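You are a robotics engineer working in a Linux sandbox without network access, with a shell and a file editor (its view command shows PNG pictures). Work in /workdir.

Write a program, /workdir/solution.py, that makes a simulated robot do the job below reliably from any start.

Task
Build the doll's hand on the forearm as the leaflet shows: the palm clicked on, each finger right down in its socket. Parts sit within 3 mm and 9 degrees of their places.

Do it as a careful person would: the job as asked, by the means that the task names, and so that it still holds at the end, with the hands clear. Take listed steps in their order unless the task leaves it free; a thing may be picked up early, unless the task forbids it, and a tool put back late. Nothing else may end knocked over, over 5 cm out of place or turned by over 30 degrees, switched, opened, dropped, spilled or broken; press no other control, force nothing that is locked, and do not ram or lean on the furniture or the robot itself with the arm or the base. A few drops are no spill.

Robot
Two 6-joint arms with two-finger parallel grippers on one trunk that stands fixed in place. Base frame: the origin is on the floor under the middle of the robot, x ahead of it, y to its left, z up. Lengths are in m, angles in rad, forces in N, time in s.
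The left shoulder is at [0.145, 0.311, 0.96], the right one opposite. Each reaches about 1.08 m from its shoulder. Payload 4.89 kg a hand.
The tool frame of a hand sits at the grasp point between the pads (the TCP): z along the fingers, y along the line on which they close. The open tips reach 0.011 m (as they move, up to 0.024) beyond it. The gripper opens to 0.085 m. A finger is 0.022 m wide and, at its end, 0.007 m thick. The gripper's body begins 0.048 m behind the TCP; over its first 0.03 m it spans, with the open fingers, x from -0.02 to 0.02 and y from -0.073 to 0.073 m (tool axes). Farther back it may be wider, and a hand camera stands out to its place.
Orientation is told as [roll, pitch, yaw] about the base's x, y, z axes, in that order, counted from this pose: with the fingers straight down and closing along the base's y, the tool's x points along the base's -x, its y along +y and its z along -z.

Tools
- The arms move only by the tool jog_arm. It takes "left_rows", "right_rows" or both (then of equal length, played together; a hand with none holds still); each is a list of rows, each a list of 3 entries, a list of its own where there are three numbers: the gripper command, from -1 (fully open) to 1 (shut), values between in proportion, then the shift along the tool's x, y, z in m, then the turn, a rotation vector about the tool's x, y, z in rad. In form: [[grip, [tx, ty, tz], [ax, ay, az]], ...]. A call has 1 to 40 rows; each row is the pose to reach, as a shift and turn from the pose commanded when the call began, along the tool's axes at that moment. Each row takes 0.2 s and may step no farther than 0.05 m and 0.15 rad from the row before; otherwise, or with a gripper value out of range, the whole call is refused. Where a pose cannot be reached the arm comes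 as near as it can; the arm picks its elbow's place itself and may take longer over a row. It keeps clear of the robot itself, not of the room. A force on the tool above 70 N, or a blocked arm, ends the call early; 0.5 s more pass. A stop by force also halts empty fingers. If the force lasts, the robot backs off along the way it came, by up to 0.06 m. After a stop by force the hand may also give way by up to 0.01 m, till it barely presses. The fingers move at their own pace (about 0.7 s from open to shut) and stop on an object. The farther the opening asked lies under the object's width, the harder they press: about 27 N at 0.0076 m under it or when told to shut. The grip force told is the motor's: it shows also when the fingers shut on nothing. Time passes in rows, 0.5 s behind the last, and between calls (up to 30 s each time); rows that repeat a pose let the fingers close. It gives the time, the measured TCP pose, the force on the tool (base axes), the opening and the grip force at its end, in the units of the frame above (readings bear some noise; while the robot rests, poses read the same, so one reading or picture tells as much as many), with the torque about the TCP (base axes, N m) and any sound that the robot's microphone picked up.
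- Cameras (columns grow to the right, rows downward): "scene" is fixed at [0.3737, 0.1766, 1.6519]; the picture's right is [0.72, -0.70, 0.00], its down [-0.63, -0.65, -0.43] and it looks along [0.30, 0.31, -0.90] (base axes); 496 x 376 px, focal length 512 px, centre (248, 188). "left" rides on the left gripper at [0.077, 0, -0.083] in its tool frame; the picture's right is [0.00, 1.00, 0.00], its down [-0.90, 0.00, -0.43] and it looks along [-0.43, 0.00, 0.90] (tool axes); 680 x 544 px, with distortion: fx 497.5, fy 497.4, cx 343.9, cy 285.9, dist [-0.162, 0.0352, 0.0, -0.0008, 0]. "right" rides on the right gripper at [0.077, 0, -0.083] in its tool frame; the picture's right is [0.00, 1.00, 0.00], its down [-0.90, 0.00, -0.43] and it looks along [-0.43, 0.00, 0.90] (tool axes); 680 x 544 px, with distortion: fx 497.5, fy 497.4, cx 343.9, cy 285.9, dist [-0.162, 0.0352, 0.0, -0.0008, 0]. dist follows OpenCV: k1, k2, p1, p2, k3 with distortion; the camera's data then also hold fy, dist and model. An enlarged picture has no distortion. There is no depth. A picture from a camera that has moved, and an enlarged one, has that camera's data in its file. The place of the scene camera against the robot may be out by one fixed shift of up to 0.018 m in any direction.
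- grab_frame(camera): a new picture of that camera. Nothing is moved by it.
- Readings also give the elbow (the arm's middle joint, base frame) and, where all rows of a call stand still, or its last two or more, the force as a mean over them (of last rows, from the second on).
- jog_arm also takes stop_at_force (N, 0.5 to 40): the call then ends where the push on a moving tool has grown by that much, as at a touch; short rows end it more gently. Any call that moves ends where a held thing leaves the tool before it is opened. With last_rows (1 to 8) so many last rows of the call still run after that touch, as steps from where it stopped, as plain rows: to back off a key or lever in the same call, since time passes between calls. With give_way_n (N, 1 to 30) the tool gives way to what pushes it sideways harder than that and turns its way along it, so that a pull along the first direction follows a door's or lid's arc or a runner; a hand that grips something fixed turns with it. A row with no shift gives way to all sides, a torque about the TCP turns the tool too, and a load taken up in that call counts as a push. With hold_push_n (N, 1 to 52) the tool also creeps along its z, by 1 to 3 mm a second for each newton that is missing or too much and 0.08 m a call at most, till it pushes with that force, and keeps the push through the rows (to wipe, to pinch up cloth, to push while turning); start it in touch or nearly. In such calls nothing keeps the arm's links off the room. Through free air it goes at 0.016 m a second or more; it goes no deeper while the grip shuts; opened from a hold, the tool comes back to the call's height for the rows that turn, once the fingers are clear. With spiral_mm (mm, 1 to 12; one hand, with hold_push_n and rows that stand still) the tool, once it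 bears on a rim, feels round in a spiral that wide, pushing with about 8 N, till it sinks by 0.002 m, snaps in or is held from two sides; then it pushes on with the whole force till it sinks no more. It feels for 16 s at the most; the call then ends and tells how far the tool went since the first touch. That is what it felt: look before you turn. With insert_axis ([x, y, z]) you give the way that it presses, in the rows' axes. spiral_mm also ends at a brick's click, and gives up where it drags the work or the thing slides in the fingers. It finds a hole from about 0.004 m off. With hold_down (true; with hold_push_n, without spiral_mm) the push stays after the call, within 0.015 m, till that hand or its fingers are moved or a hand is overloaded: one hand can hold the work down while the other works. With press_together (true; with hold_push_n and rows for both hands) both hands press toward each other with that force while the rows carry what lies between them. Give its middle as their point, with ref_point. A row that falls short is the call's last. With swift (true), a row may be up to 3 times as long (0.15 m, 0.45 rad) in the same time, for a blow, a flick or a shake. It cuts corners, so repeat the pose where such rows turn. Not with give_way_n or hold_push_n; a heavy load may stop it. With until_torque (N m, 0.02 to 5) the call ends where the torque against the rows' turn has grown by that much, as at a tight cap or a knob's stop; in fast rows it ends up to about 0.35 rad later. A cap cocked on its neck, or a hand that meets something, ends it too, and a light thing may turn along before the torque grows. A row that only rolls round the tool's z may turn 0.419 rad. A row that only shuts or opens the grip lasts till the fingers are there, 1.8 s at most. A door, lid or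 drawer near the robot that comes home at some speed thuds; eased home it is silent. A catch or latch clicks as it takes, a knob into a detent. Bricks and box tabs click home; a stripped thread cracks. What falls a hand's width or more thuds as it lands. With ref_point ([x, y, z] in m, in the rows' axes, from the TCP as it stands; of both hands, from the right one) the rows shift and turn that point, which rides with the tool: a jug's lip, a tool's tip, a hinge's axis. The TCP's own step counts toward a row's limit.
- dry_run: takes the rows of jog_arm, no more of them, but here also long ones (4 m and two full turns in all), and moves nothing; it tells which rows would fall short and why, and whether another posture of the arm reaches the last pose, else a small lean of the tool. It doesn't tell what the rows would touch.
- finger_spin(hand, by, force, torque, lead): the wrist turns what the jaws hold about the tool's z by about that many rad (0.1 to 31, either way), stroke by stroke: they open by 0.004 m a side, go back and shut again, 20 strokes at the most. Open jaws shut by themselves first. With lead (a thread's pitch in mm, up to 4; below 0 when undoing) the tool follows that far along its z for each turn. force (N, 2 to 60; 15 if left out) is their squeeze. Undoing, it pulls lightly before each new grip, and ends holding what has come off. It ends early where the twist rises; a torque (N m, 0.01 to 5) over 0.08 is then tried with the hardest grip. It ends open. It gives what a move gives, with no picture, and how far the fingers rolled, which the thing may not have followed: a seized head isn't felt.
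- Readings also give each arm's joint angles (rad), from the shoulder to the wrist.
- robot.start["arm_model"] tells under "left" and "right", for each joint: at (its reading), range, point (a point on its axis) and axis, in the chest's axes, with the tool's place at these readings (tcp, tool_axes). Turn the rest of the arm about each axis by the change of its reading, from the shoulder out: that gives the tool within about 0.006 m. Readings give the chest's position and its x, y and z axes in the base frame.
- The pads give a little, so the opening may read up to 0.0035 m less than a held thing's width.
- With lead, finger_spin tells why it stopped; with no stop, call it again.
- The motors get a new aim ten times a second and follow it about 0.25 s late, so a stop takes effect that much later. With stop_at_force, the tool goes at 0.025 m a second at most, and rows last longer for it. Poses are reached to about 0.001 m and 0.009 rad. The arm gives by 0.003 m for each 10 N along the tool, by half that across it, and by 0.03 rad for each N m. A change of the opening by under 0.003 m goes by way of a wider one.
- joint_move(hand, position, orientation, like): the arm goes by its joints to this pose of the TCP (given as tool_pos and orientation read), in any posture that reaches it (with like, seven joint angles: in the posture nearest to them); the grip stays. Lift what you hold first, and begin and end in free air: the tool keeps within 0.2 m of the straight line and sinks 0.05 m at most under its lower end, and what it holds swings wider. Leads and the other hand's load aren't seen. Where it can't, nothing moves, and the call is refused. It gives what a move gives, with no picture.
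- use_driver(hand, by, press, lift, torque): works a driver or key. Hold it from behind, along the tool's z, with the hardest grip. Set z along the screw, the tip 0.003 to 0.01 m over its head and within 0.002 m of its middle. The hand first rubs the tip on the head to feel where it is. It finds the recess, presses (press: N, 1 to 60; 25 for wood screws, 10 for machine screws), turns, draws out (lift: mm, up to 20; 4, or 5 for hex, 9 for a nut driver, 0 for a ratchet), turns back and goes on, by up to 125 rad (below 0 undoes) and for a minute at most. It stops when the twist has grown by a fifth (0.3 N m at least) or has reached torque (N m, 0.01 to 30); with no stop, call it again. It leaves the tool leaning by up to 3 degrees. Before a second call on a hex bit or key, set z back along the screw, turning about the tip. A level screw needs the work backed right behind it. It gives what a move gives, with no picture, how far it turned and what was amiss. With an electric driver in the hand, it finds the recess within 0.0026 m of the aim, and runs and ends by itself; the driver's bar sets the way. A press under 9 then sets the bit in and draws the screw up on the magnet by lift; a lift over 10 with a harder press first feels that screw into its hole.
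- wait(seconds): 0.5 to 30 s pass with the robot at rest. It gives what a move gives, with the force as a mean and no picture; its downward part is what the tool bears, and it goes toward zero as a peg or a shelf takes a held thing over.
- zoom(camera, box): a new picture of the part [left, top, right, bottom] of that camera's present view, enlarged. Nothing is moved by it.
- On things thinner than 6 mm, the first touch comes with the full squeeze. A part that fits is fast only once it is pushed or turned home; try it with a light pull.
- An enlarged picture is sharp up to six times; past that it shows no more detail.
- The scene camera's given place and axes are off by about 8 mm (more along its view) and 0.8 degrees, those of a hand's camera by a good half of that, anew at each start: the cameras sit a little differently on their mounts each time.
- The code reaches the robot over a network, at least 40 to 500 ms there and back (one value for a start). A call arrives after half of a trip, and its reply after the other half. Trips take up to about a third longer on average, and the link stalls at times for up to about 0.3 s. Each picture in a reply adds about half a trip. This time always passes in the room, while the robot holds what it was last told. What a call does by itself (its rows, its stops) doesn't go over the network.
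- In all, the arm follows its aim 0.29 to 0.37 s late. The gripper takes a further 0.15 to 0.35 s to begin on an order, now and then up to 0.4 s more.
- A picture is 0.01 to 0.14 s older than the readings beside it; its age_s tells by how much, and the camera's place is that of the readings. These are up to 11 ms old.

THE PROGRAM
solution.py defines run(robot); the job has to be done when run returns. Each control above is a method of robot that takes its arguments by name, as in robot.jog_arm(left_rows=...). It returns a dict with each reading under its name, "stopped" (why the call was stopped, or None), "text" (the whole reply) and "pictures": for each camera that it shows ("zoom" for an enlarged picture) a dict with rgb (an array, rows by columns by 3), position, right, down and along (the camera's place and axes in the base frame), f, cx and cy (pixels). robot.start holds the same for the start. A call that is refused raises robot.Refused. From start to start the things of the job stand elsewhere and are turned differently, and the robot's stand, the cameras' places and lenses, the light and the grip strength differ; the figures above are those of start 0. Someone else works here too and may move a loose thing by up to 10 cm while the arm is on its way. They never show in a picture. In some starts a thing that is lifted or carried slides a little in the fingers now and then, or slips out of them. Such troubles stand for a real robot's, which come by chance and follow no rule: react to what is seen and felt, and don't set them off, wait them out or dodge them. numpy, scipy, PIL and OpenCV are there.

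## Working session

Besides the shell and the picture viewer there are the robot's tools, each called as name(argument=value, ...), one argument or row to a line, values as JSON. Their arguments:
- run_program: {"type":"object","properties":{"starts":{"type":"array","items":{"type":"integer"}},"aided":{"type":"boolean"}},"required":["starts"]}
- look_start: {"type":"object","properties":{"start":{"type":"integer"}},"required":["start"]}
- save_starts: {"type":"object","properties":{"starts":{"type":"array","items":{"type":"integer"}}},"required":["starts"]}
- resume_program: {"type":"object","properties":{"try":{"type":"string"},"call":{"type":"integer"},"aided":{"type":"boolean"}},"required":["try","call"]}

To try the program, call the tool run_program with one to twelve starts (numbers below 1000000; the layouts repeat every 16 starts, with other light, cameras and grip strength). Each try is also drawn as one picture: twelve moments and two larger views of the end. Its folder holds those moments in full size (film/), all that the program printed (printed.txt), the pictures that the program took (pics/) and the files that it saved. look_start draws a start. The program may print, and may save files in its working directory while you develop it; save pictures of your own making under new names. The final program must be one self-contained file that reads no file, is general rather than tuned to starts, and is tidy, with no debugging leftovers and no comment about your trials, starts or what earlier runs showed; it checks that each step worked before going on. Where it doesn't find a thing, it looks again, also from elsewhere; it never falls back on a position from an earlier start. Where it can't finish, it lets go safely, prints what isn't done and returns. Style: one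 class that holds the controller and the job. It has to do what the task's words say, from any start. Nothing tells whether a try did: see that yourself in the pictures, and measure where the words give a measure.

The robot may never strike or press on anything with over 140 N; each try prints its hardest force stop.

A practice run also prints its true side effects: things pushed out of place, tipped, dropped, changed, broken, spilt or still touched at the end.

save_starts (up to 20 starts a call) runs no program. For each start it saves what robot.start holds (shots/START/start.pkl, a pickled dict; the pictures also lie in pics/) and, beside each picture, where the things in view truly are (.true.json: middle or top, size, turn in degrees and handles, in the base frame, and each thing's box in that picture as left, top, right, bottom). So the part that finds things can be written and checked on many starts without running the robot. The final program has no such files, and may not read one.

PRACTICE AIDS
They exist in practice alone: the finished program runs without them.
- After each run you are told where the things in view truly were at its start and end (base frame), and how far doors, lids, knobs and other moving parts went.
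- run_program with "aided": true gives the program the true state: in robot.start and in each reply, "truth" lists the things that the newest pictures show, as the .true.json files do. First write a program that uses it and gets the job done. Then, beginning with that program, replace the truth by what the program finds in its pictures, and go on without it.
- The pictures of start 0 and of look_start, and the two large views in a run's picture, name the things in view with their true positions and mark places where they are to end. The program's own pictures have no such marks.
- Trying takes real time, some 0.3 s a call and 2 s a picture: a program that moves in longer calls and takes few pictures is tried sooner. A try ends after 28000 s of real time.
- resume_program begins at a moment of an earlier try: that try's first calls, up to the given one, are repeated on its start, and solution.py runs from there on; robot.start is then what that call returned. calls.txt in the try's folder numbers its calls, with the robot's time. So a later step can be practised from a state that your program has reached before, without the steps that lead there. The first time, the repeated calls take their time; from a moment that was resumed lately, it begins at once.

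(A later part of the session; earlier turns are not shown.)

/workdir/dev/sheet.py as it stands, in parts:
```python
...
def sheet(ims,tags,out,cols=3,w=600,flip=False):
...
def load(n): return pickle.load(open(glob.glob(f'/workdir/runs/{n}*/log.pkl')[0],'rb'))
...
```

View /workdir/v/a.png

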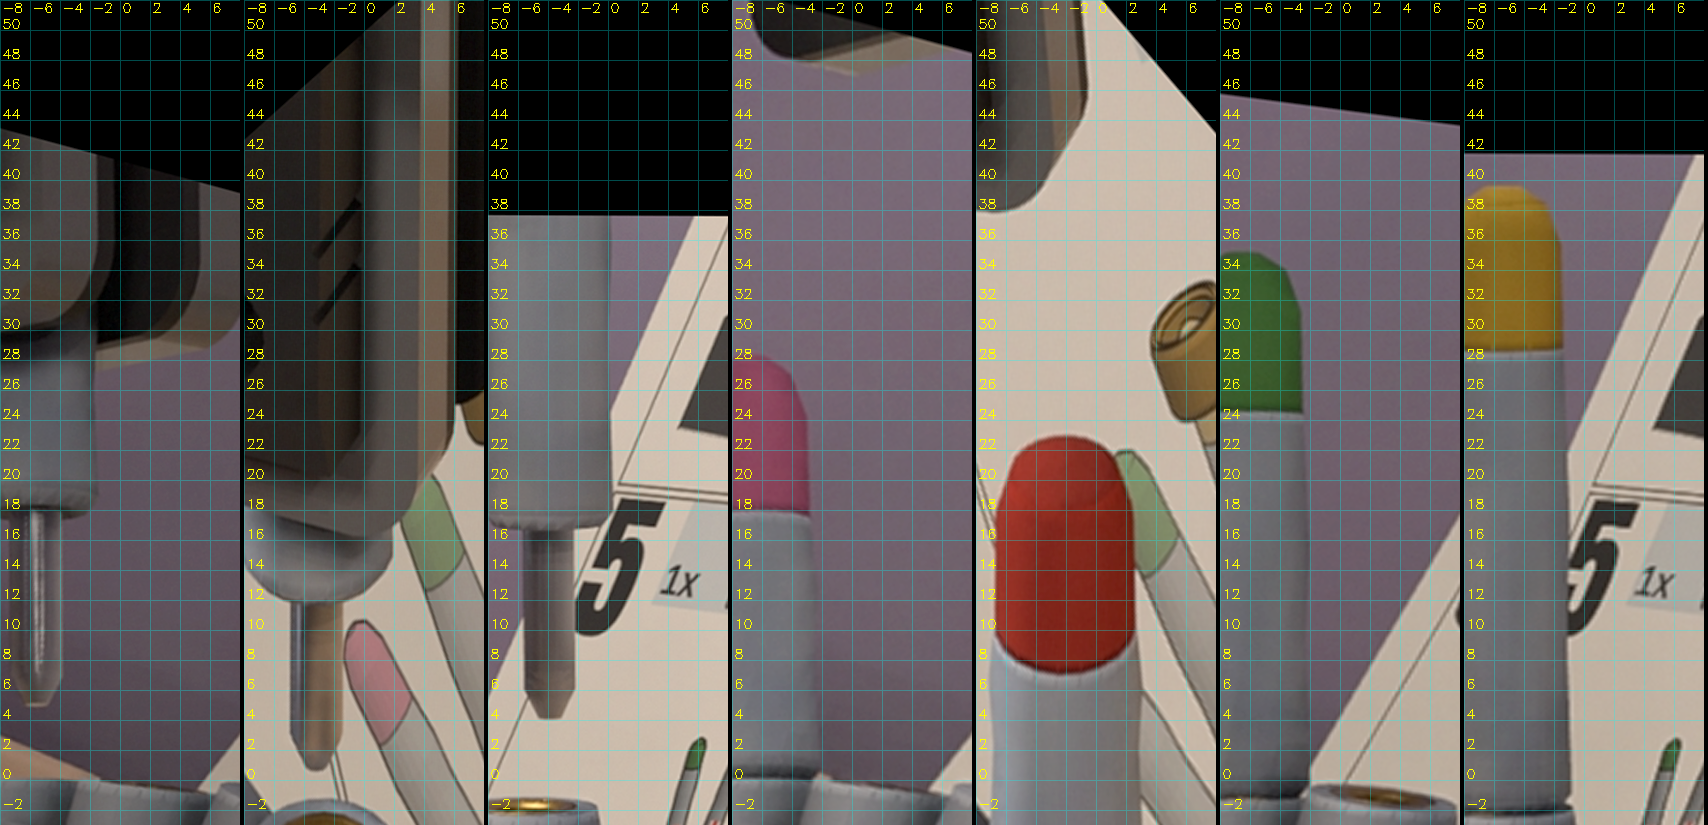

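View /workdir/v/b.png

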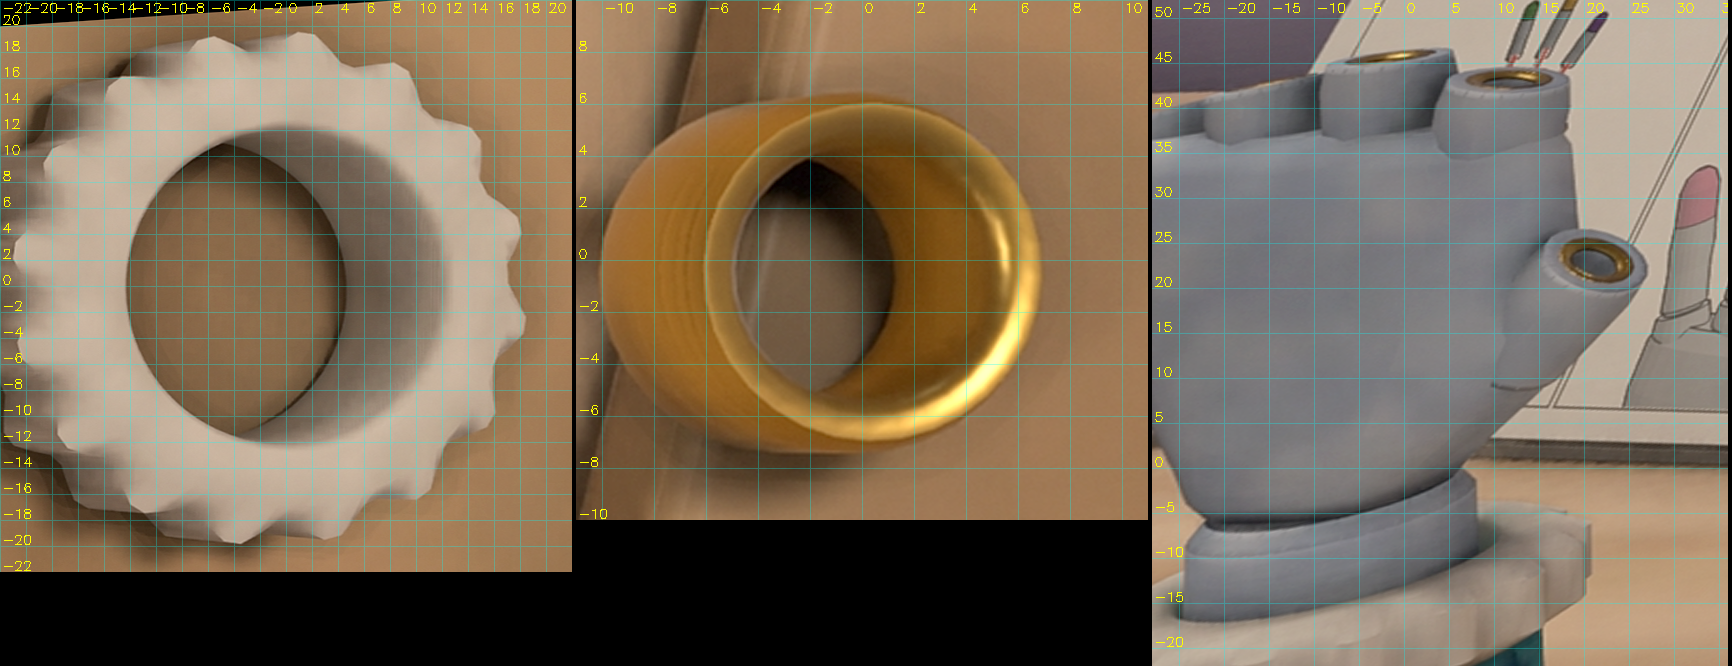

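```bash
cd /workdir && ls -la . dev v runs | head -120 && cat dev/lib.py && cat dev/geo.py && cat dev/sheet.py
```

```text
.:
total 40
drwxr-xr-x  8 agent agent 4096 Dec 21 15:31 .
drwxr-xr-x 22 root  root  4096 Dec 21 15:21 ..
drwxr-xr-x  2 agent agent 4096 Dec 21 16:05 dev
drwxr-xr-x  2 agent agent 4096 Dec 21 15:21 pics
drwxr-xr-x 11 agent agent 4096 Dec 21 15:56 runs
drwxr-xr-x 18 agent agent 4096 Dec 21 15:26 shots
-rw-r--r--  1 agent agent 5472 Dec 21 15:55 solution.py
drwxr-xr-x  3 agent agent 4096 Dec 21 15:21 start0
drwxr-xr-x  2 agent agent 4096 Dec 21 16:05 v

dev:
total 64
drwxr-xr-x 2 agent agent 4096 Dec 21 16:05 .
drwxr-xr-x 8 agent agent 4096 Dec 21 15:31 ..
-rw-r--r-- 1 agent agent 1904 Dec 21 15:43 geo.py
-rw-r--r-- 1 agent agent 3667 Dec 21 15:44 lib.py
-rw-r--r-- 1 agent agent  884 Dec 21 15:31 p1.py
-rw-r--r-- 1 agent agent 1623 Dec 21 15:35 p2.py
-rw-r--r-- 1 agent agent 1151 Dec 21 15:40 p3.py
-rw-r--r-- 1 agent agent 2114 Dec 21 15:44 p4.py
-rw-r--r-- 1 agent agent 3030 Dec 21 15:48 p5.py
-rw-r--r-- 1 agent agent 1805 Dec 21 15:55 p6.py
-rw-r--r-- 1 agent agent 1050 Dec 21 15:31 sheet.py
-rw-r--r-- 1 agent agent  827 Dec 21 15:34 t1.py
-rw-r--r-- 1 agent agent 2576 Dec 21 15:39 t2.py
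-rw-r--r-- 1 agent agent  866 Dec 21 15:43 t3.py
-rw-r--r-- 1 agent agent 2313 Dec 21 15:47 t4.py
-rw-r--r-- 1 agent agent 1595 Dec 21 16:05 t5.py

runs:
total 44
drwxr-xr-x 11 agent agent 4096 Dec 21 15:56 .
drwxr-xr-x  8 agent agent 4096 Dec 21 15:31 ..
drwxr-xr-x  3 agent agent 4096 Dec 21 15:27 002_start1
drwxr-xr-x  4 agent agent 4096 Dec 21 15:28 003_start11
drwxr-xr-x  4 agent agent 4096 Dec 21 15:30 004_start2
drwxr-xr-x  4 agent agent 4096 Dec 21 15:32 005_start2
drwxr-xr-x  4 agent agent 4096 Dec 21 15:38 006_start2
drwxr-xr-x  4 agent agent 4096 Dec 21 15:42 007_start3
drwxr-xr-x  4 agent agent 4096 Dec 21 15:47 008_start2
drwxr-xr-x  4 agent agent 4096 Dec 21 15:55 009_start2
drwxr-xr-x  4 agent agent 4096 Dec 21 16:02 010_start2

v:
total 7364
drwxr-xr-x 2 agent agent    4096 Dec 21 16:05 .
drwxr-xr-x 8 agent agent    4096 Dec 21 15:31 ..
-rw-r--r-- 1 agent agent 1566711 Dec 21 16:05 a.png
-rw-r--r-- 1 agent agent 1195283 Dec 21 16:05 b.png
-rw-r--r-- 1 agent agent     358 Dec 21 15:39 m2.pkl
-rw-r--r-- 1 agent agent     196 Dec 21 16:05 m2r.pkl
-rw-r--r-- 1 agent agent 2387377 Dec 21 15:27 scenes0.png
-rw-r--r-- 1 agent agent 2367668 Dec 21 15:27 scenes1.png
import numpy as np, pickle, time
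from scipy.spatial.transform import Rotation as Rot
R0=np.diag([-1.,1,-1])
CAMP=np.array([0.077,0,-0.083])
ca,sa=0.9025,0.4307
CAMR=np.array([[0,1,0],[-ca,0,-sa],[-sa,0,ca]]).T
def unit(v): v=np.array(v,float); return v/np.linalg.norm(v)
def rz(a): return Rot.from_rotvec([0,0,a]).as_matrix()
def ry(a): return Rot.from_rotvec([0,a,0]).as_matrix()
def rx(a): return Rot.from_rotvec([a,0,0]).as_matrix()
class Dev:
    def __init__(s,robot):
        s.robot=robot; s.r=robot.start; s.grip={'left':-1,'right':-1}; s.log=[]; s.T={}; s.upd(robot.start)
    def upd(s,r):
        for t in r.get('truth') or []: s.T[t['name']]=t
        if 'left_tool_pos' in r: s.r=r
        return r
    def pose(s,h):
        return np.array(s.r[h+'_tool_pos']), Rot.from_euler('xyz',s.r[h+'_orientation']).as_matrix()@R0
    def go(s,h,p,R,step=0.04,hold=1,**kw):
        p0,Ra=s.pose(h)
        d=Ra.T@(np.array(p)-p0); w=Rot.from_matrix(Ra.T@R).as_rotvec()
        n=min(40-hold,int(max(np.linalg.norm(d)/step,np.linalg.norm(w)/0.13))+1)
        rows=[[s.grip[h],list(d*(i+1)/n),list(w*(i+1)/n)] for i in range(n)]
        rows+=[rows[-1]]*hold
        r=s.upd(s.robot.jog_arm(**{h+'_rows':rows},**kw))
        p1,R1=s.pose(h)
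        print(h,'go',np.round(p,4),'err mm',np.round((p1-p)*1e3,1),np.round(Rot.from_matrix(R1@R.T).as_rotvec(),4),'F',r[h+'_force'],'op',r[h+'_opening'],r['stopped'],r.get('sound',''))
        return r
    def setgrip(s,h,g,n=3):
        s.grip[h]=g
        r=s.upd(s.robot.jog_arm(**{h+'_rows':[[g,[0,0,0],[0,0,0]]]*n}))
        print(h,'grip',g,r[h+'_opening'],r[h+'_grip_force'],r[h+'_force'],r['stopped'])
        return r
    def view(s,h,P,az,el,dist):
        # az: horizontal heading of the view, el: angle of the view from straight down
        R=rz(az)@ry(-(el-np.arcsin(sa)))@R0
        along=R@CAMR[:,2]
        return np.array(P)-dist*along-R@CAMP,R
    def zoom(s,h,P,k,tag):
        p,R=s.pose(h); q=(R@CAMR).T@(np.array(P)-p-R@CAMP)
        x,y=q[0]/q[2],q[1]/q[2]; r2=x*x+y*y; g=1-0.162*r2+0.035*r2*r2
        u,v=344+497.5*x*g,286+497.5*y*g
        w,hh=340/k,272/k
        u=min(max(u,w),680-w); v=min(max(v,hh),544-hh)
        r=s.upd(s.robot.zoom(camera=h,box=[int(u-w),int(v-hh),int(u+w),int(v+hh)]))
        s.log.append(dict(tag=tag,pic=r['pictures']['zoom'],hand=h,pose=s.pose(h),T=dict(s.T)))
        return r
    def grab(s,h,tag):
        r=s.upd(s.robot.grab_frame(camera=h))
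        s.log.append(dict(tag=tag,pic=r['pictures'][h],hand=h,pose=s.pose(h) if h!='scene' else None,T=dict(s.T)))
        return r
    def save(s):
        pickle.dump(s.log,open('log.pkl','wb'))
    def fine(s,h,p,R,n=3,tol=0.0005,**kw):
        for i in range(n):
            r=s.go(h,p,R,**kw)
            if np.linalg.norm(s.pose(h)[0]-p)<tol: break
        return r
    def gr(s,h,w,n=3): return s.setgrip(h,float(np.clip(1-2*w/0.085,-1,1)),n)
    def rows(s,h,shifts,**kw):
        r=s.upd(s.robot.jog_arm(**{h+'_rows':[[s.grip[h],list(map(float,x)),[0,0,0]] for x in shifts]},**kw))
        print(h,'rows',kw,np.round(s.pose(h)[0]*1e3,1),'F',r[h+'_force'],'M',r[h+'_moment'],'op',r[h+'_opening'],r['stopped'],{k:v for k,v in r.items() if not k.startswith(('left_','right_','chest','left j','right j')) and k not in('text','truth','pictures','stopped')})
        return r
    def shot(s,h,P,az,el,dist,k,tag):
        p,R=s.view(h,P,np.radians(az),np.radians(el),dist)
        s.go(h,p,R,hold=3)
        return s.zoom(h,P,k,tag)
    def show(s,*names):
        for n in names:
            for k,t in s.T.items():
                if k.startswith(n): print('   ',k,t['centre'],t['yaw'],t['tilt'],t['foot_top_z'])
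import sys; sys.path.insert(0,'/workdir/dev')
from lib import *; from sheet import *
np.set_printoptions(suppress=True,precision=2,linewidth=150)
def cam(pic,m):
    C=np.array([pic['right'],pic['down'],pic['along']]).T
    u,_,vt=np.linalg.svd(C); C=u@vt
    return pic['position']+C@m[:3], C@Rot.from_rotvec(m[3:6]).as_matrix()
def proj(pic,m,P):
    c,C=cam(pic,m); q=(np.atleast_2d(P)-c)@C
    return np.c_[pic['cx']+pic['f']*q[:,0]/q[:,2],pic['cy']+pic['f']*q[:,1]/q[:,2]]
def hit(pic,m,uv,P,n):
    c,C=cam(pic,m); uv=np.atleast_2d(uv)
    d=np.c_[(uv[:,0]-pic['cx'])/pic['f'],(uv[:,1]-pic['cy'])/pic['f'],np.ones(len(uv))]@C.T
    return c+d*(((np.array(P)-c)@n)/(d@n))[:,None]
def ortho(pic,m,O,ex,ey,xr,yr,ppm=12,grid=5):
    """resample the picture on a plane, mm grid"""
    xs=np.arange(xr[0],xr[1],1/ppm); ys=np.arange(yr[1],yr[0],-1/ppm)
    X,Y=np.meshgrid(xs,ys); P=np.array(O)+1e-3*(X[...,None]*ex+Y[...,None]*ey)
    uv=(proj(pic,m,P.reshape(-1,3))-0.5).reshape(*X.shape,2).astype(np.float32)
    im=cv2.remap(pic['rgb'],uv[...,0],uv[...,1],cv2.INTER_CUBIC)
    im=np.clip((im/255.)**0.8*290,0,255).astype(np.uint8); o=im.copy()
    for x in range(int(np.ceil(xr[0])),int(xr[1])+1):
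        if x%grid==0:
            u=int(round((x-xr[0])*ppm)); cv2.line(o,(u,0),(u,im.shape[0]),(0,255,255),1); cv2.putText(im,str(x),(u+2,12),0,0.45,(255,255,0),1);cv2.putText(o,str(x),(u+2,12),0,0.45,(255,255,0),1)
    for y in range(int(np.ceil(yr[0])),int(yr[1])+1):
        if y%grid==0:
            v=int(round((yr[1]-y)*ppm)); cv2.line(o,(0,v),(im.shape[1],v),(0,255,255),1); cv2.putText(im,str(y),(2,v-2),0,0.45,(255,255,0),1); cv2.putText(o,str(y),(2,v-2),0,0.45,(255,255,0),1)
    return cv2.addWeighted(im,0.7,o,0.3,0)
def hcat(ims,out):
    H=max(i.shape[0] for i in ims)
    cv2.imwrite(out,np.hstack([np.pad(i,((0,H-i.shape[0]),(0,4),(0,0))) for i in ims])[...,::-1])
Z=np.array([0,0,1.])
import sys,pickle,numpy as np,cv2,glob
def sheet(ims,tags,out,cols=3,w=600,flip=False):
    h=int(w*0.8); T=[]
    for im,t in zip(ims,tags):
        if flip: im=im[::-1,::-1]
        s=min(w/im.shape[1],h/im.shape[0])
        a=cv2.resize(np.ascontiguousarray(im),None,fx=s,fy=s,interpolation=cv2.INTER_AREA if s<1 else cv2.INTER_CUBIC)
        b=np.zeros((h,w,3),np.uint8); b[:a.shape[0],:a.shape[1]]=a[:h,:w]
        cv2.putText(b,str(t),(5,18),0,0.55,(255,255,0),1); T.append(b)
    while len(T)%cols: T.append(np.zeros((h,w,3),np.uint8))
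    cv2.imwrite(out,np.vstack([np.hstack(T[i:i+cols]) for i in range(0,len(T),cols)])[...,::-1])
def load(n): return pickle.load(open(glob.glob(f'/workdir/runs/{n}*/log.pkl')[0],'rb'))
if __name__=='__main__':
    L=load(sys.argv[1]); idx=eval(sys.argv[2]) if len(sys.argv)>2 else range(len(L))
    cols=int(sys.argv[3]) if len(sys.argv)>3 else 3; w=int(sys.argv[4]) if len(sys.argv)>4 else 600
    sheet([L[i]['pic']['rgb'] for i in idx],[f"{i} {L[i]['tag']}" for i in idx],'/workdir/v/a.png',cols,w,True)
```

View /workdir/start0/pics/000_scene.png

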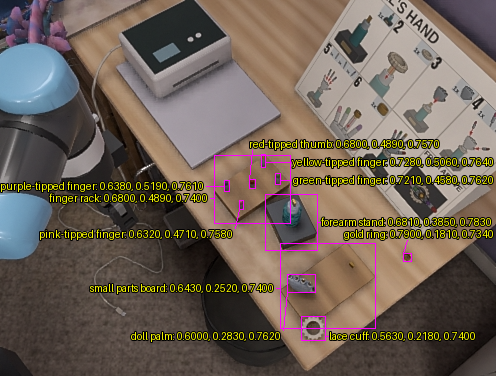

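```bash
cd /workdir && python3 - <<'E'
import sys; sys.path.insert(0,'dev')
from sheet import *
for n in ['005','006','008','009','010']:
    L=load(n); print(n,[(i,l['tag'],l['pic']['rgb'].shape[:2],round(l['pic']['f'])) for i,l in enumerate(L)])
E
python3 dev/sheet.py 005 "range(12)" 4 450; cat dev/p6.py; cat dev/t2.py
```

```text
005 [(0, 'stand_front', (545, 680), 1469), (1, 'stand_top', (545, 680), 2982), (2, 'stand_side', (545, 680), 2955), (3, 'rack', (545, 680), 1469), (4, 'racktop', (545, 680), 963), (5, 'palm25', (545, 680), 2968), (6, 'palmtop', (545, 680), 2968), (7, 'palm55', (545, 680), 2957), (8, 'palm_end', (545, 680), 2957), (9, 'cuff', (545, 680), 2957), (10, 'ring', (545, 680), 2971), (11, 'board', (545, 680), 858)]
006 [(0, 'palm -75 0', (545, 680), 1716), (1, 'palm -75 30', (545, 680), 1720), (2, 'palm -75 55', (545, 680), 1726), (3, 'palm -75 -20', (545, 680), 1725), (4, 'palm -30 40', (545, 680), 1725), (5, 'palm 15 0', (545, 680), 1726), (6, 'palm 15 45', (545, 680), 1717), (7, 'palm 15 -20', (545, 680), 1720), (8, 'palm 60 20', (545, 680), 1726), (9, 'palm 105 0', (545, 680), 1725), (10, 'palm 105 35', (545, 680), 1726), (11, 'palm -120 25', (545, 680), 1722), (12, 'wide', (544, 680), 498)]
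008 [(0, 'rcal 40 30', (545, 680), 1974), (1, 'rcal 40 60', (545, 680), 1974), (2, 'rcal 80 45', (545, 680), 1974), (3, 'rcal 10 45', (545, 680), 1975), (4, 'rcal 110 30', (545, 680), 1973), (5, 'shut', (545, 680), 1437), (6, '30', (545, 680), 935), (7, 'cuff held', (545, 680), 938), (8, 'cuff over', (545, 680), 943), (9, 'cuff over', (545, 680), 1971), (10, 'cuff on', (545, 680), 1963), (11, 'cuff on', (545, 680), 1474), (12, 'palm held', (545, 680), 931), (13, 'palm over', (545, 680), 1208), (14, 'palm over', (545, 680), 1974), (15, 'palm on', (545, 680), 1971), (16, 'palm on', (545, 680), 1971), (17, 'palm on', (545, 680), 1971), (18, 'palm on', (545, 680), 1475)]
009 [(0, 'palm under', (545, 680), 2804), (1, 'palm over', (545, 680), 1972), (2, 'palm on', (545, 680), 1969), (3, 'palm on', (545, 680), 1970), (4, 'pink over', (545, 680), 2947), (5, 'pink over', (545, 680), 1373), (6, 'pink in', (545, 680), 2947), (7, 'pink free', (545, 680), 1972), (8, 'red over', (545, 680), 2958), (9, 'red over', (545, 680), 1447), (10, 'red in', (545, 680), 2947), (11, 'red free', (545, 680), 1972), (12, 'green over', (545, 680), 2977), (13, 'green over', (545, 680), 1248), (14, 'green in', (545, 680), 2977), (15, 'green free', (545, 680), 1972), (16, 'yellow over', (545, 680), 2977), (17, 'yellow over', (545, 680), 1264), (18, 'yellow in', (545, 680), 2977), (19, 'yellow free', (545, 680), 1972), (20, 'purple over', (545, 680), 2950), (21, 'purple over', (545, 680), 1300), (22, 'purple in', (545, 680), 2950), (23, 'purple free', (545, 680), 1972)]
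010 [(0, 'pink over', (545, 680), 2975), (1, 'pink over', (545, 680), 1456), (2, 'pink in', (545, 680), 2975), (3, 'pink free', (545, 680), 1972), (4, 'red over', (545, 680), 2975), (5, 'red over', (545, 680), 1459), (6, 'red in', (545, 680), 2947), (7, 'red free', (545, 680), 1972), (8, 'green over', (545, 680), 2977), (9, 'green over', (545, 680), 1460), (10, 'green in', (545, 680), 2962), (11, 'green free', (545, 680), 1972), (12, 'yellow over', (545, 680), 2977), (13, 'yellow over', (545, 680), 1469), (14, 'yellow in', (545, 680), 2965), (15, 'yellow free', (545, 680), 1972), (16, 'purple over', (545, 680), 2950), (17, 'purple over', (545, 680), 1465), (18, 'purple in', (545, 680), 2950), (19, 'purple free', (545, 680), 1972)]
def run(robot):
    np.set_printoptions(suppress=True,precision=4,linewidth=170)
    d=Dev(robot); h='left'
    import sys; sys.stdout=open('dbg.txt','w')
    try:
        S=np.array([0.6625,0.3728,0.73]); sy=np.radians(-98.7)
        d.grip[h]=0.06; d.go(h,S+[0,0,0.24],R0)
        RK=np.array([0.6855,0.4911,0]); Rk=rz(np.radians(-103)); Rg=rz(sy)@R0
        F=dict(pink=((24,-45),42,(-18.4,42.2,-21.5)),red=((0,0),40,(27.45,25.3,41.5)),green=((24,45),50,(-6.2,45.6,-10.5)),yellow=((-24,45),55,(6.15,48,0)),purple=((-24,-45),48,(18.5,45.2,11.8)))
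        for n,(xy,L,(sx,sz,a)) in F.items():
            print('=====',n)
            B=RK+Rk@np.r_[xy,0]*1e-3+[0,0,0.737]
            p,R=d.pose(h); d.go(h,[p[0],p[1],0.97],Rg); d.gr(h,0.025); d.go(h,np.r_[B[:2],0.97],Rg)
            d.go(h,B+[0,0,L*1e-3+0.04],Rg); d.fine(h,B+[0,0,L*1e-3+0.008],Rg); d.setgrip(h,1)
            p,R=d.pose(h); Ph=R.T@(B-p); Rh=R.T@rz(sy)
            d.rows(h,[[0,0,-0.003*i] for i in range(1,3)]);d.rows(h,[[0,0,-0.005*i] for i in range(1,4)])
            d.go(h,np.r_[B[:2],0.97],Rg)
            Rf=rz(sy)@ry(np.radians(a)); M=S+[0,0,0.093]+rz(sy)@[sx*1e-3,0,sz*1e-3]; Rt=Rf@Rh.T
            d.go(h,M+Rf[:,2]*0.035-Rt@Ph,Rt); d.fine(h,M+Rf[:,2]*0.005-Rt@Ph,Rt)
            d.zoom('right',M+Rf[:,2]*0.012,6,n+' over'); d.zoom(h,M+Rf[:,2]*0.015,3,n+' over')
            for k in range(9):
                r=d.rows(h,[[0,0,0.0015*i] for i in range(1,3)],stop_at_force=15)
                if np.linalg.norm(r['left_force'])>15: break
            d.zoom('right',M+Rf[:,2]*0.012,6,n+' in'); d.show(n,'doll','fore')
            d.gr(h,0.02); d.rows(h,[[0,0,-0.01*i] for i in range(1,6)])
            d.zoom('right',S+[0,0,.14],4,n+' free'); d.show(n)
    finally:
        d.save(); sys.stdout.close(); sys.stdout=sys.__stdout__
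import sys; sys.path.insert(0,'dev')
from lib import *; from sheet import *
from scipy.optimize import least_squares
from scipy.ndimage import map_coordinates
np.set_printoptions(suppress=True,precision=2,linewidth=150)
L=load('006')[:12]
def cam(pic,m):
    C=np.array([pic['right'],pic['down'],pic['along']]).T
    u,_,vt=np.linalg.svd(C); C=u@vt
    return pic['position']+C@m[:3], C@Rot.from_rotvec(m[3:6]).as_matrix()
def proj(pic,m,P):
    c,C=cam(pic,m); q=(P-c)@C
    f=pic['f']*(1+m[6])
    return np.c_[pic['cx']+f*q[:,0]/q[:,2],pic['cy']+f*q[:,1]/q[:,2]]
def ell(im):
    a=cv2.GaussianBlur(im.astype(np.float32),(0,0),0.8)
    g=(a[...,0]-a[...,2])/(a.sum(2)+10)
    m=cv2.morphologyEx((g>0.25).astype(np.uint8),cv2.MORPH_CLOSE,np.ones((5,5)))
    cs,_=cv2.findContours(m,cv2.RETR_EXTERNAL,cv2.CHAIN_APPROX_NONE); out=[]
    for c in cs:
        c=cv2.convexHull(c)
        if len(c)<10 or cv2.contourArea(c)<400: continue
        e=cv2.fitEllipse(c); A=np.pi*e[1][0]*e[1][1]/4
        if abs(cv2.contourArea(c)/A-1)<0.05 and 45<max(e[1])<85: out.append(e)
    return out
E=[ell(e['pic']['rgb']) for e in L]
for e in E: print([np.round(x[0]).tolist() for x in e])
yaw=np.radians(-165); O=np.array([0.7,0.207,0.738])
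loc=np.array([[-.0225,0,.042],[-.010,0,.0455],[.002,0,.048],[.015,0,.046],[.025,0,.024]])
P0=O+loc@rz(yaw).T
m=np.zeros(7)
# first guess of the mount from the top view
for tol in [130,40,15]:
    obs=[]
    for i,e in enumerate(L):
        uv=proj(e['pic'],m,P0)
        if not E[i]: continue
        c=np.array([x[0] for x in E[i]])+0.5
        best=None
        for a in range(len(c)):
            for b in range(5):
                s=c[a]-uv[b]
                if np.linalg.norm(s)>tol: continue
                D=np.linalg.norm(c[:,None]-uv[None]-s,axis=2)
                sc=np.minimum(D.min(1),30).sum()+0.1*np.linalg.norm(s)
                if best is None or sc<best[0]: best=(sc,D)
        if best is None: continue
        for a in range(len(c)):
            if best[1][a].min()<25: obs.append((i,best[1][a].argmin(),c[a]))
    def res(x):
        mm=x[:7].copy(); P=x[7:].reshape(5,3)
        return np.r_[np.concatenate([proj(L[i]['pic'],mm,P[j:j+1])[0]-c for i,j,c in obs]),mm[6]*1e5]
    r=least_squares(res,np.r_[m,P0.ravel()],loss='soft_l1',x_scale=1e-3)
    m=r.x[:7]; P0=r.x[7:].reshape(5,3)
    print(len(obs),m*1e3,np.std(r.fun))
R=r.fun[:-1].reshape(-1,2)
for i in range(12): print(i,[(int(j),R[k].round(1).tolist()) for k,(a,j,c) in enumerate(obs) if a==i])
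print((P0-O)@rz(yaw)*1e3)
pickle.dump((m,P0),open('v/m2.pkl','wb'))
```

View /workdir/v/a.png

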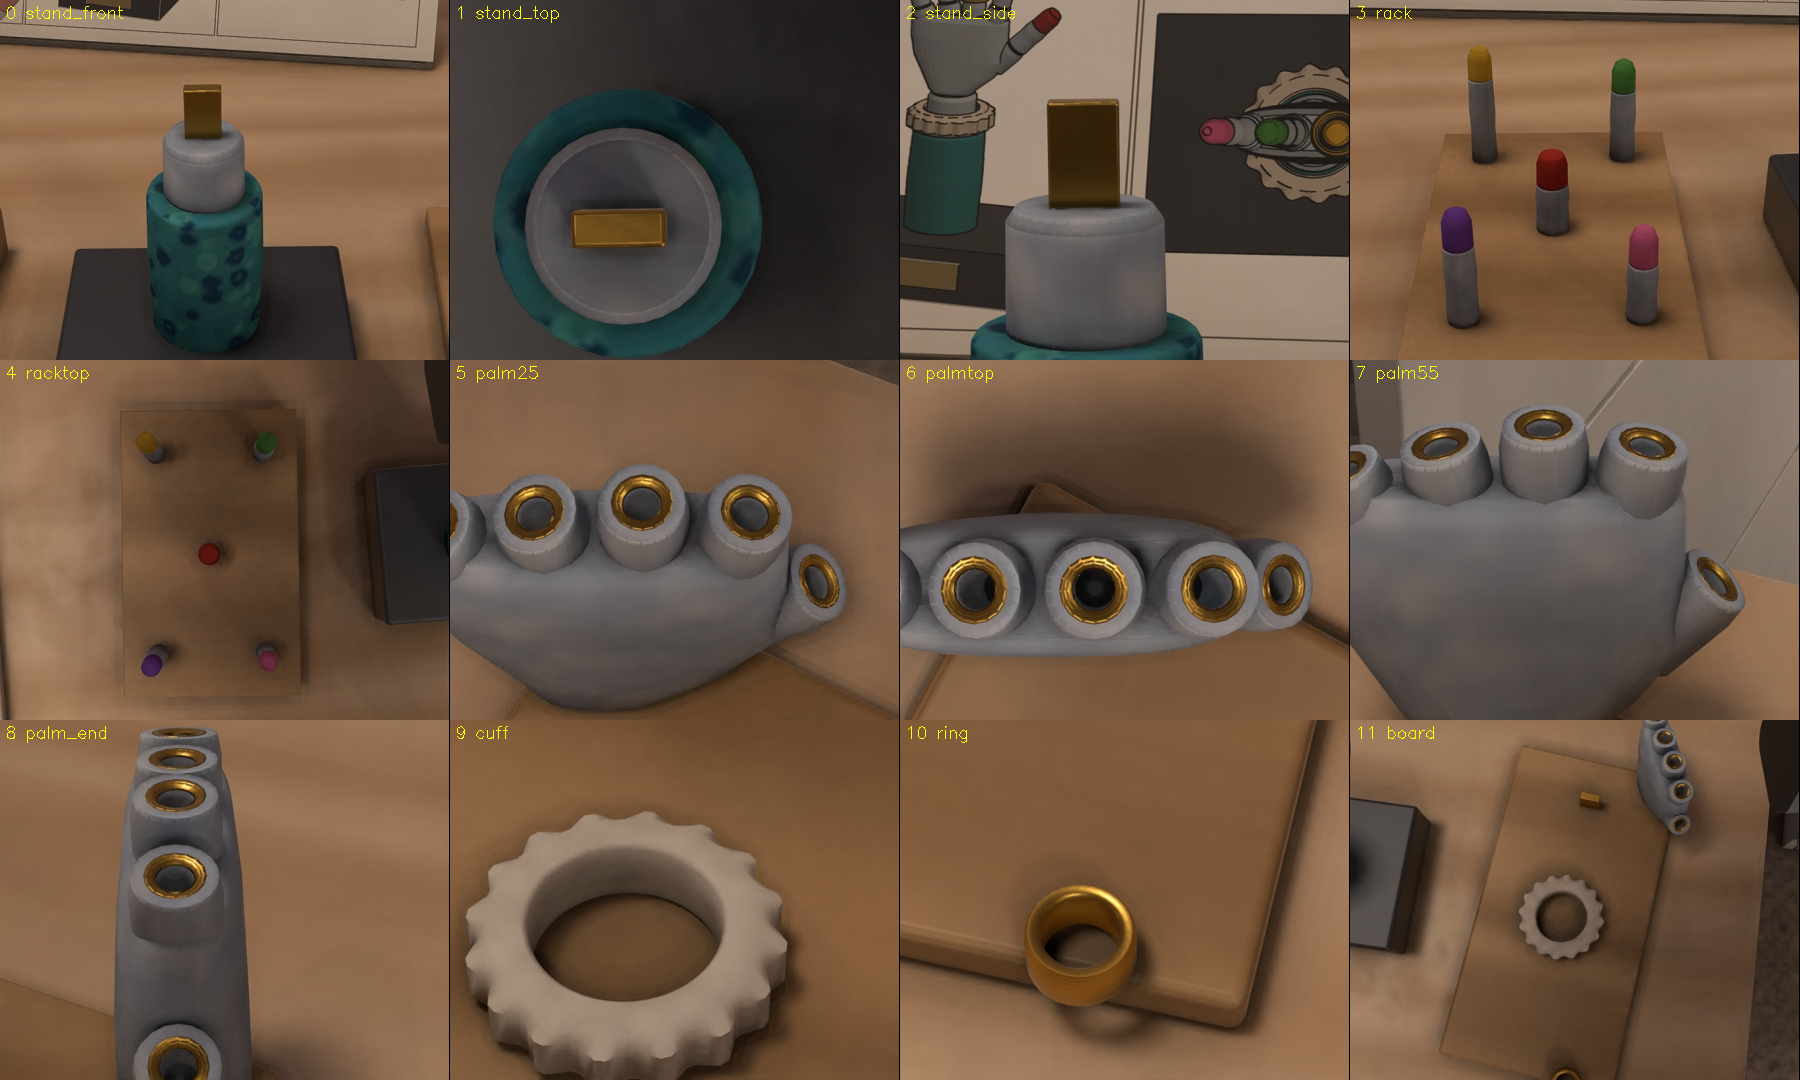

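```bash
cd /workdir && python3 - <<'E'
import sys; sys.path.insert(0,'dev')
from sheet import *
A=load('008');B=load('010');C=load('009')
S=[A[5],A[7],A[8],A[12],A[13],C[0],B[0],B[1],B[5],B[13],B[16],B[17]]
sheet([s['pic']['rgb'] for s in S],[s['tag'] for s in S],'v/a.png',4,450,True)
E
cat shots/3/pics/*scene*.true.json | head -60; ls shots/3 shots/3/pics
```

```text
{"time_s": 0.0, "things": [{"name": "forearm stand", "centre": [0.627, 0.423, 0.783], "size": [0.09, 0.07, 0.107], "yaw": -100.0, "tilt": 0, "foot_top_z": [0.73, 0.837], "box": [205, 176, 262, 228]}, {"name": "lace cuff", "centre": [0.604, 0.288, 0.743], "size": [0.039, 0.039, 0.01], "yaw": -99.0, "tilt": 0, "foot_top_z": [0.738, 0.748], "box": [288, 219, 309, 240]}, {"name": "purple-tipped finger", "centre": [0.605, 0.557, 0.761], "size": [0.008, 0.008, 0.048], "yaw": -99.0, "tilt": 0, "foot_top_z": [0.737, 0.785], "box": [158, 191, 165, 198]}, {"name": "pink-tipped finger", "centre": [0.598, 0.51, 0.758], "size": [0.008, 0.008, 0.042], "yaw": -99.0, "tilt": 0, "foot_top_z": [0.737, 0.779]}, {"name": "red-tipped thumb", "centre": [0.646, 0.527, 0.757], "size": [0.01, 0.01, 0.04], "yaw": -99.0, "tilt": 0, "foot_top_z": [0.737, 0.777], "box": [180, 175, 187, 183]}, {"name": "yellow-tipped finger", "centre": [0.694, 0.543, 0.764], "size": [0.008, 0.008, 0.055], "yaw": -99.0, "tilt": 0, "foot_top_z": [0.737, 0.792], "box": [178, 147, 185, 157]}, {"name": "green-tipped finger", "centre": [0.687, 0.496, 0.762], "size": [0.008, 0.008, 0.05], "yaw": -99.0, "tilt": 0, "foot_top_z": [0.737, 0.787], "box": [201, 158, 207, 166]}, {"name": "gold ring", "centre": [0.639, 0.245, 0.742], "size": [0.014, 0.014, 0.008], "yaw": 66.0, "tilt": 0, "foot_top_z": [0.738, 0.746]}, {"name": "doll palm", "centre": [0.698, 0.229, 0.754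], "size": [0.055, 0.018, 0.048], "yaw": 3.0, "tilt": 0, "foot_top_z": [0.73, 0.778], "box": [332, 176, 344, 202]}, {"name": "small parts board", "centre": [0.608, 0.288, 0.74], "size": [0.084, 0.16, 0.02], "yaw": -99.0, "tilt": 0, "foot_top_z": [0.73, 0.75], "box": [263, 184, 333, 275]}, {"name": "finger rack", "centre": [0.646, 0.527, 0.74], "size": [0.08, 0.13, 0.02], "yaw": -99.0, "tilt": 0, "foot_top_z": [0.73, 0.75], "box": [152, 144, 216, 220]}]}shots/3:
pics
start.pkl

shots/3/pics:
000_left.json
000_left.png
000_left.true.json
000_right.json
000_right.png
000_right.true.json
000_scene.json
000_scene.png
000_scene.true.json
```

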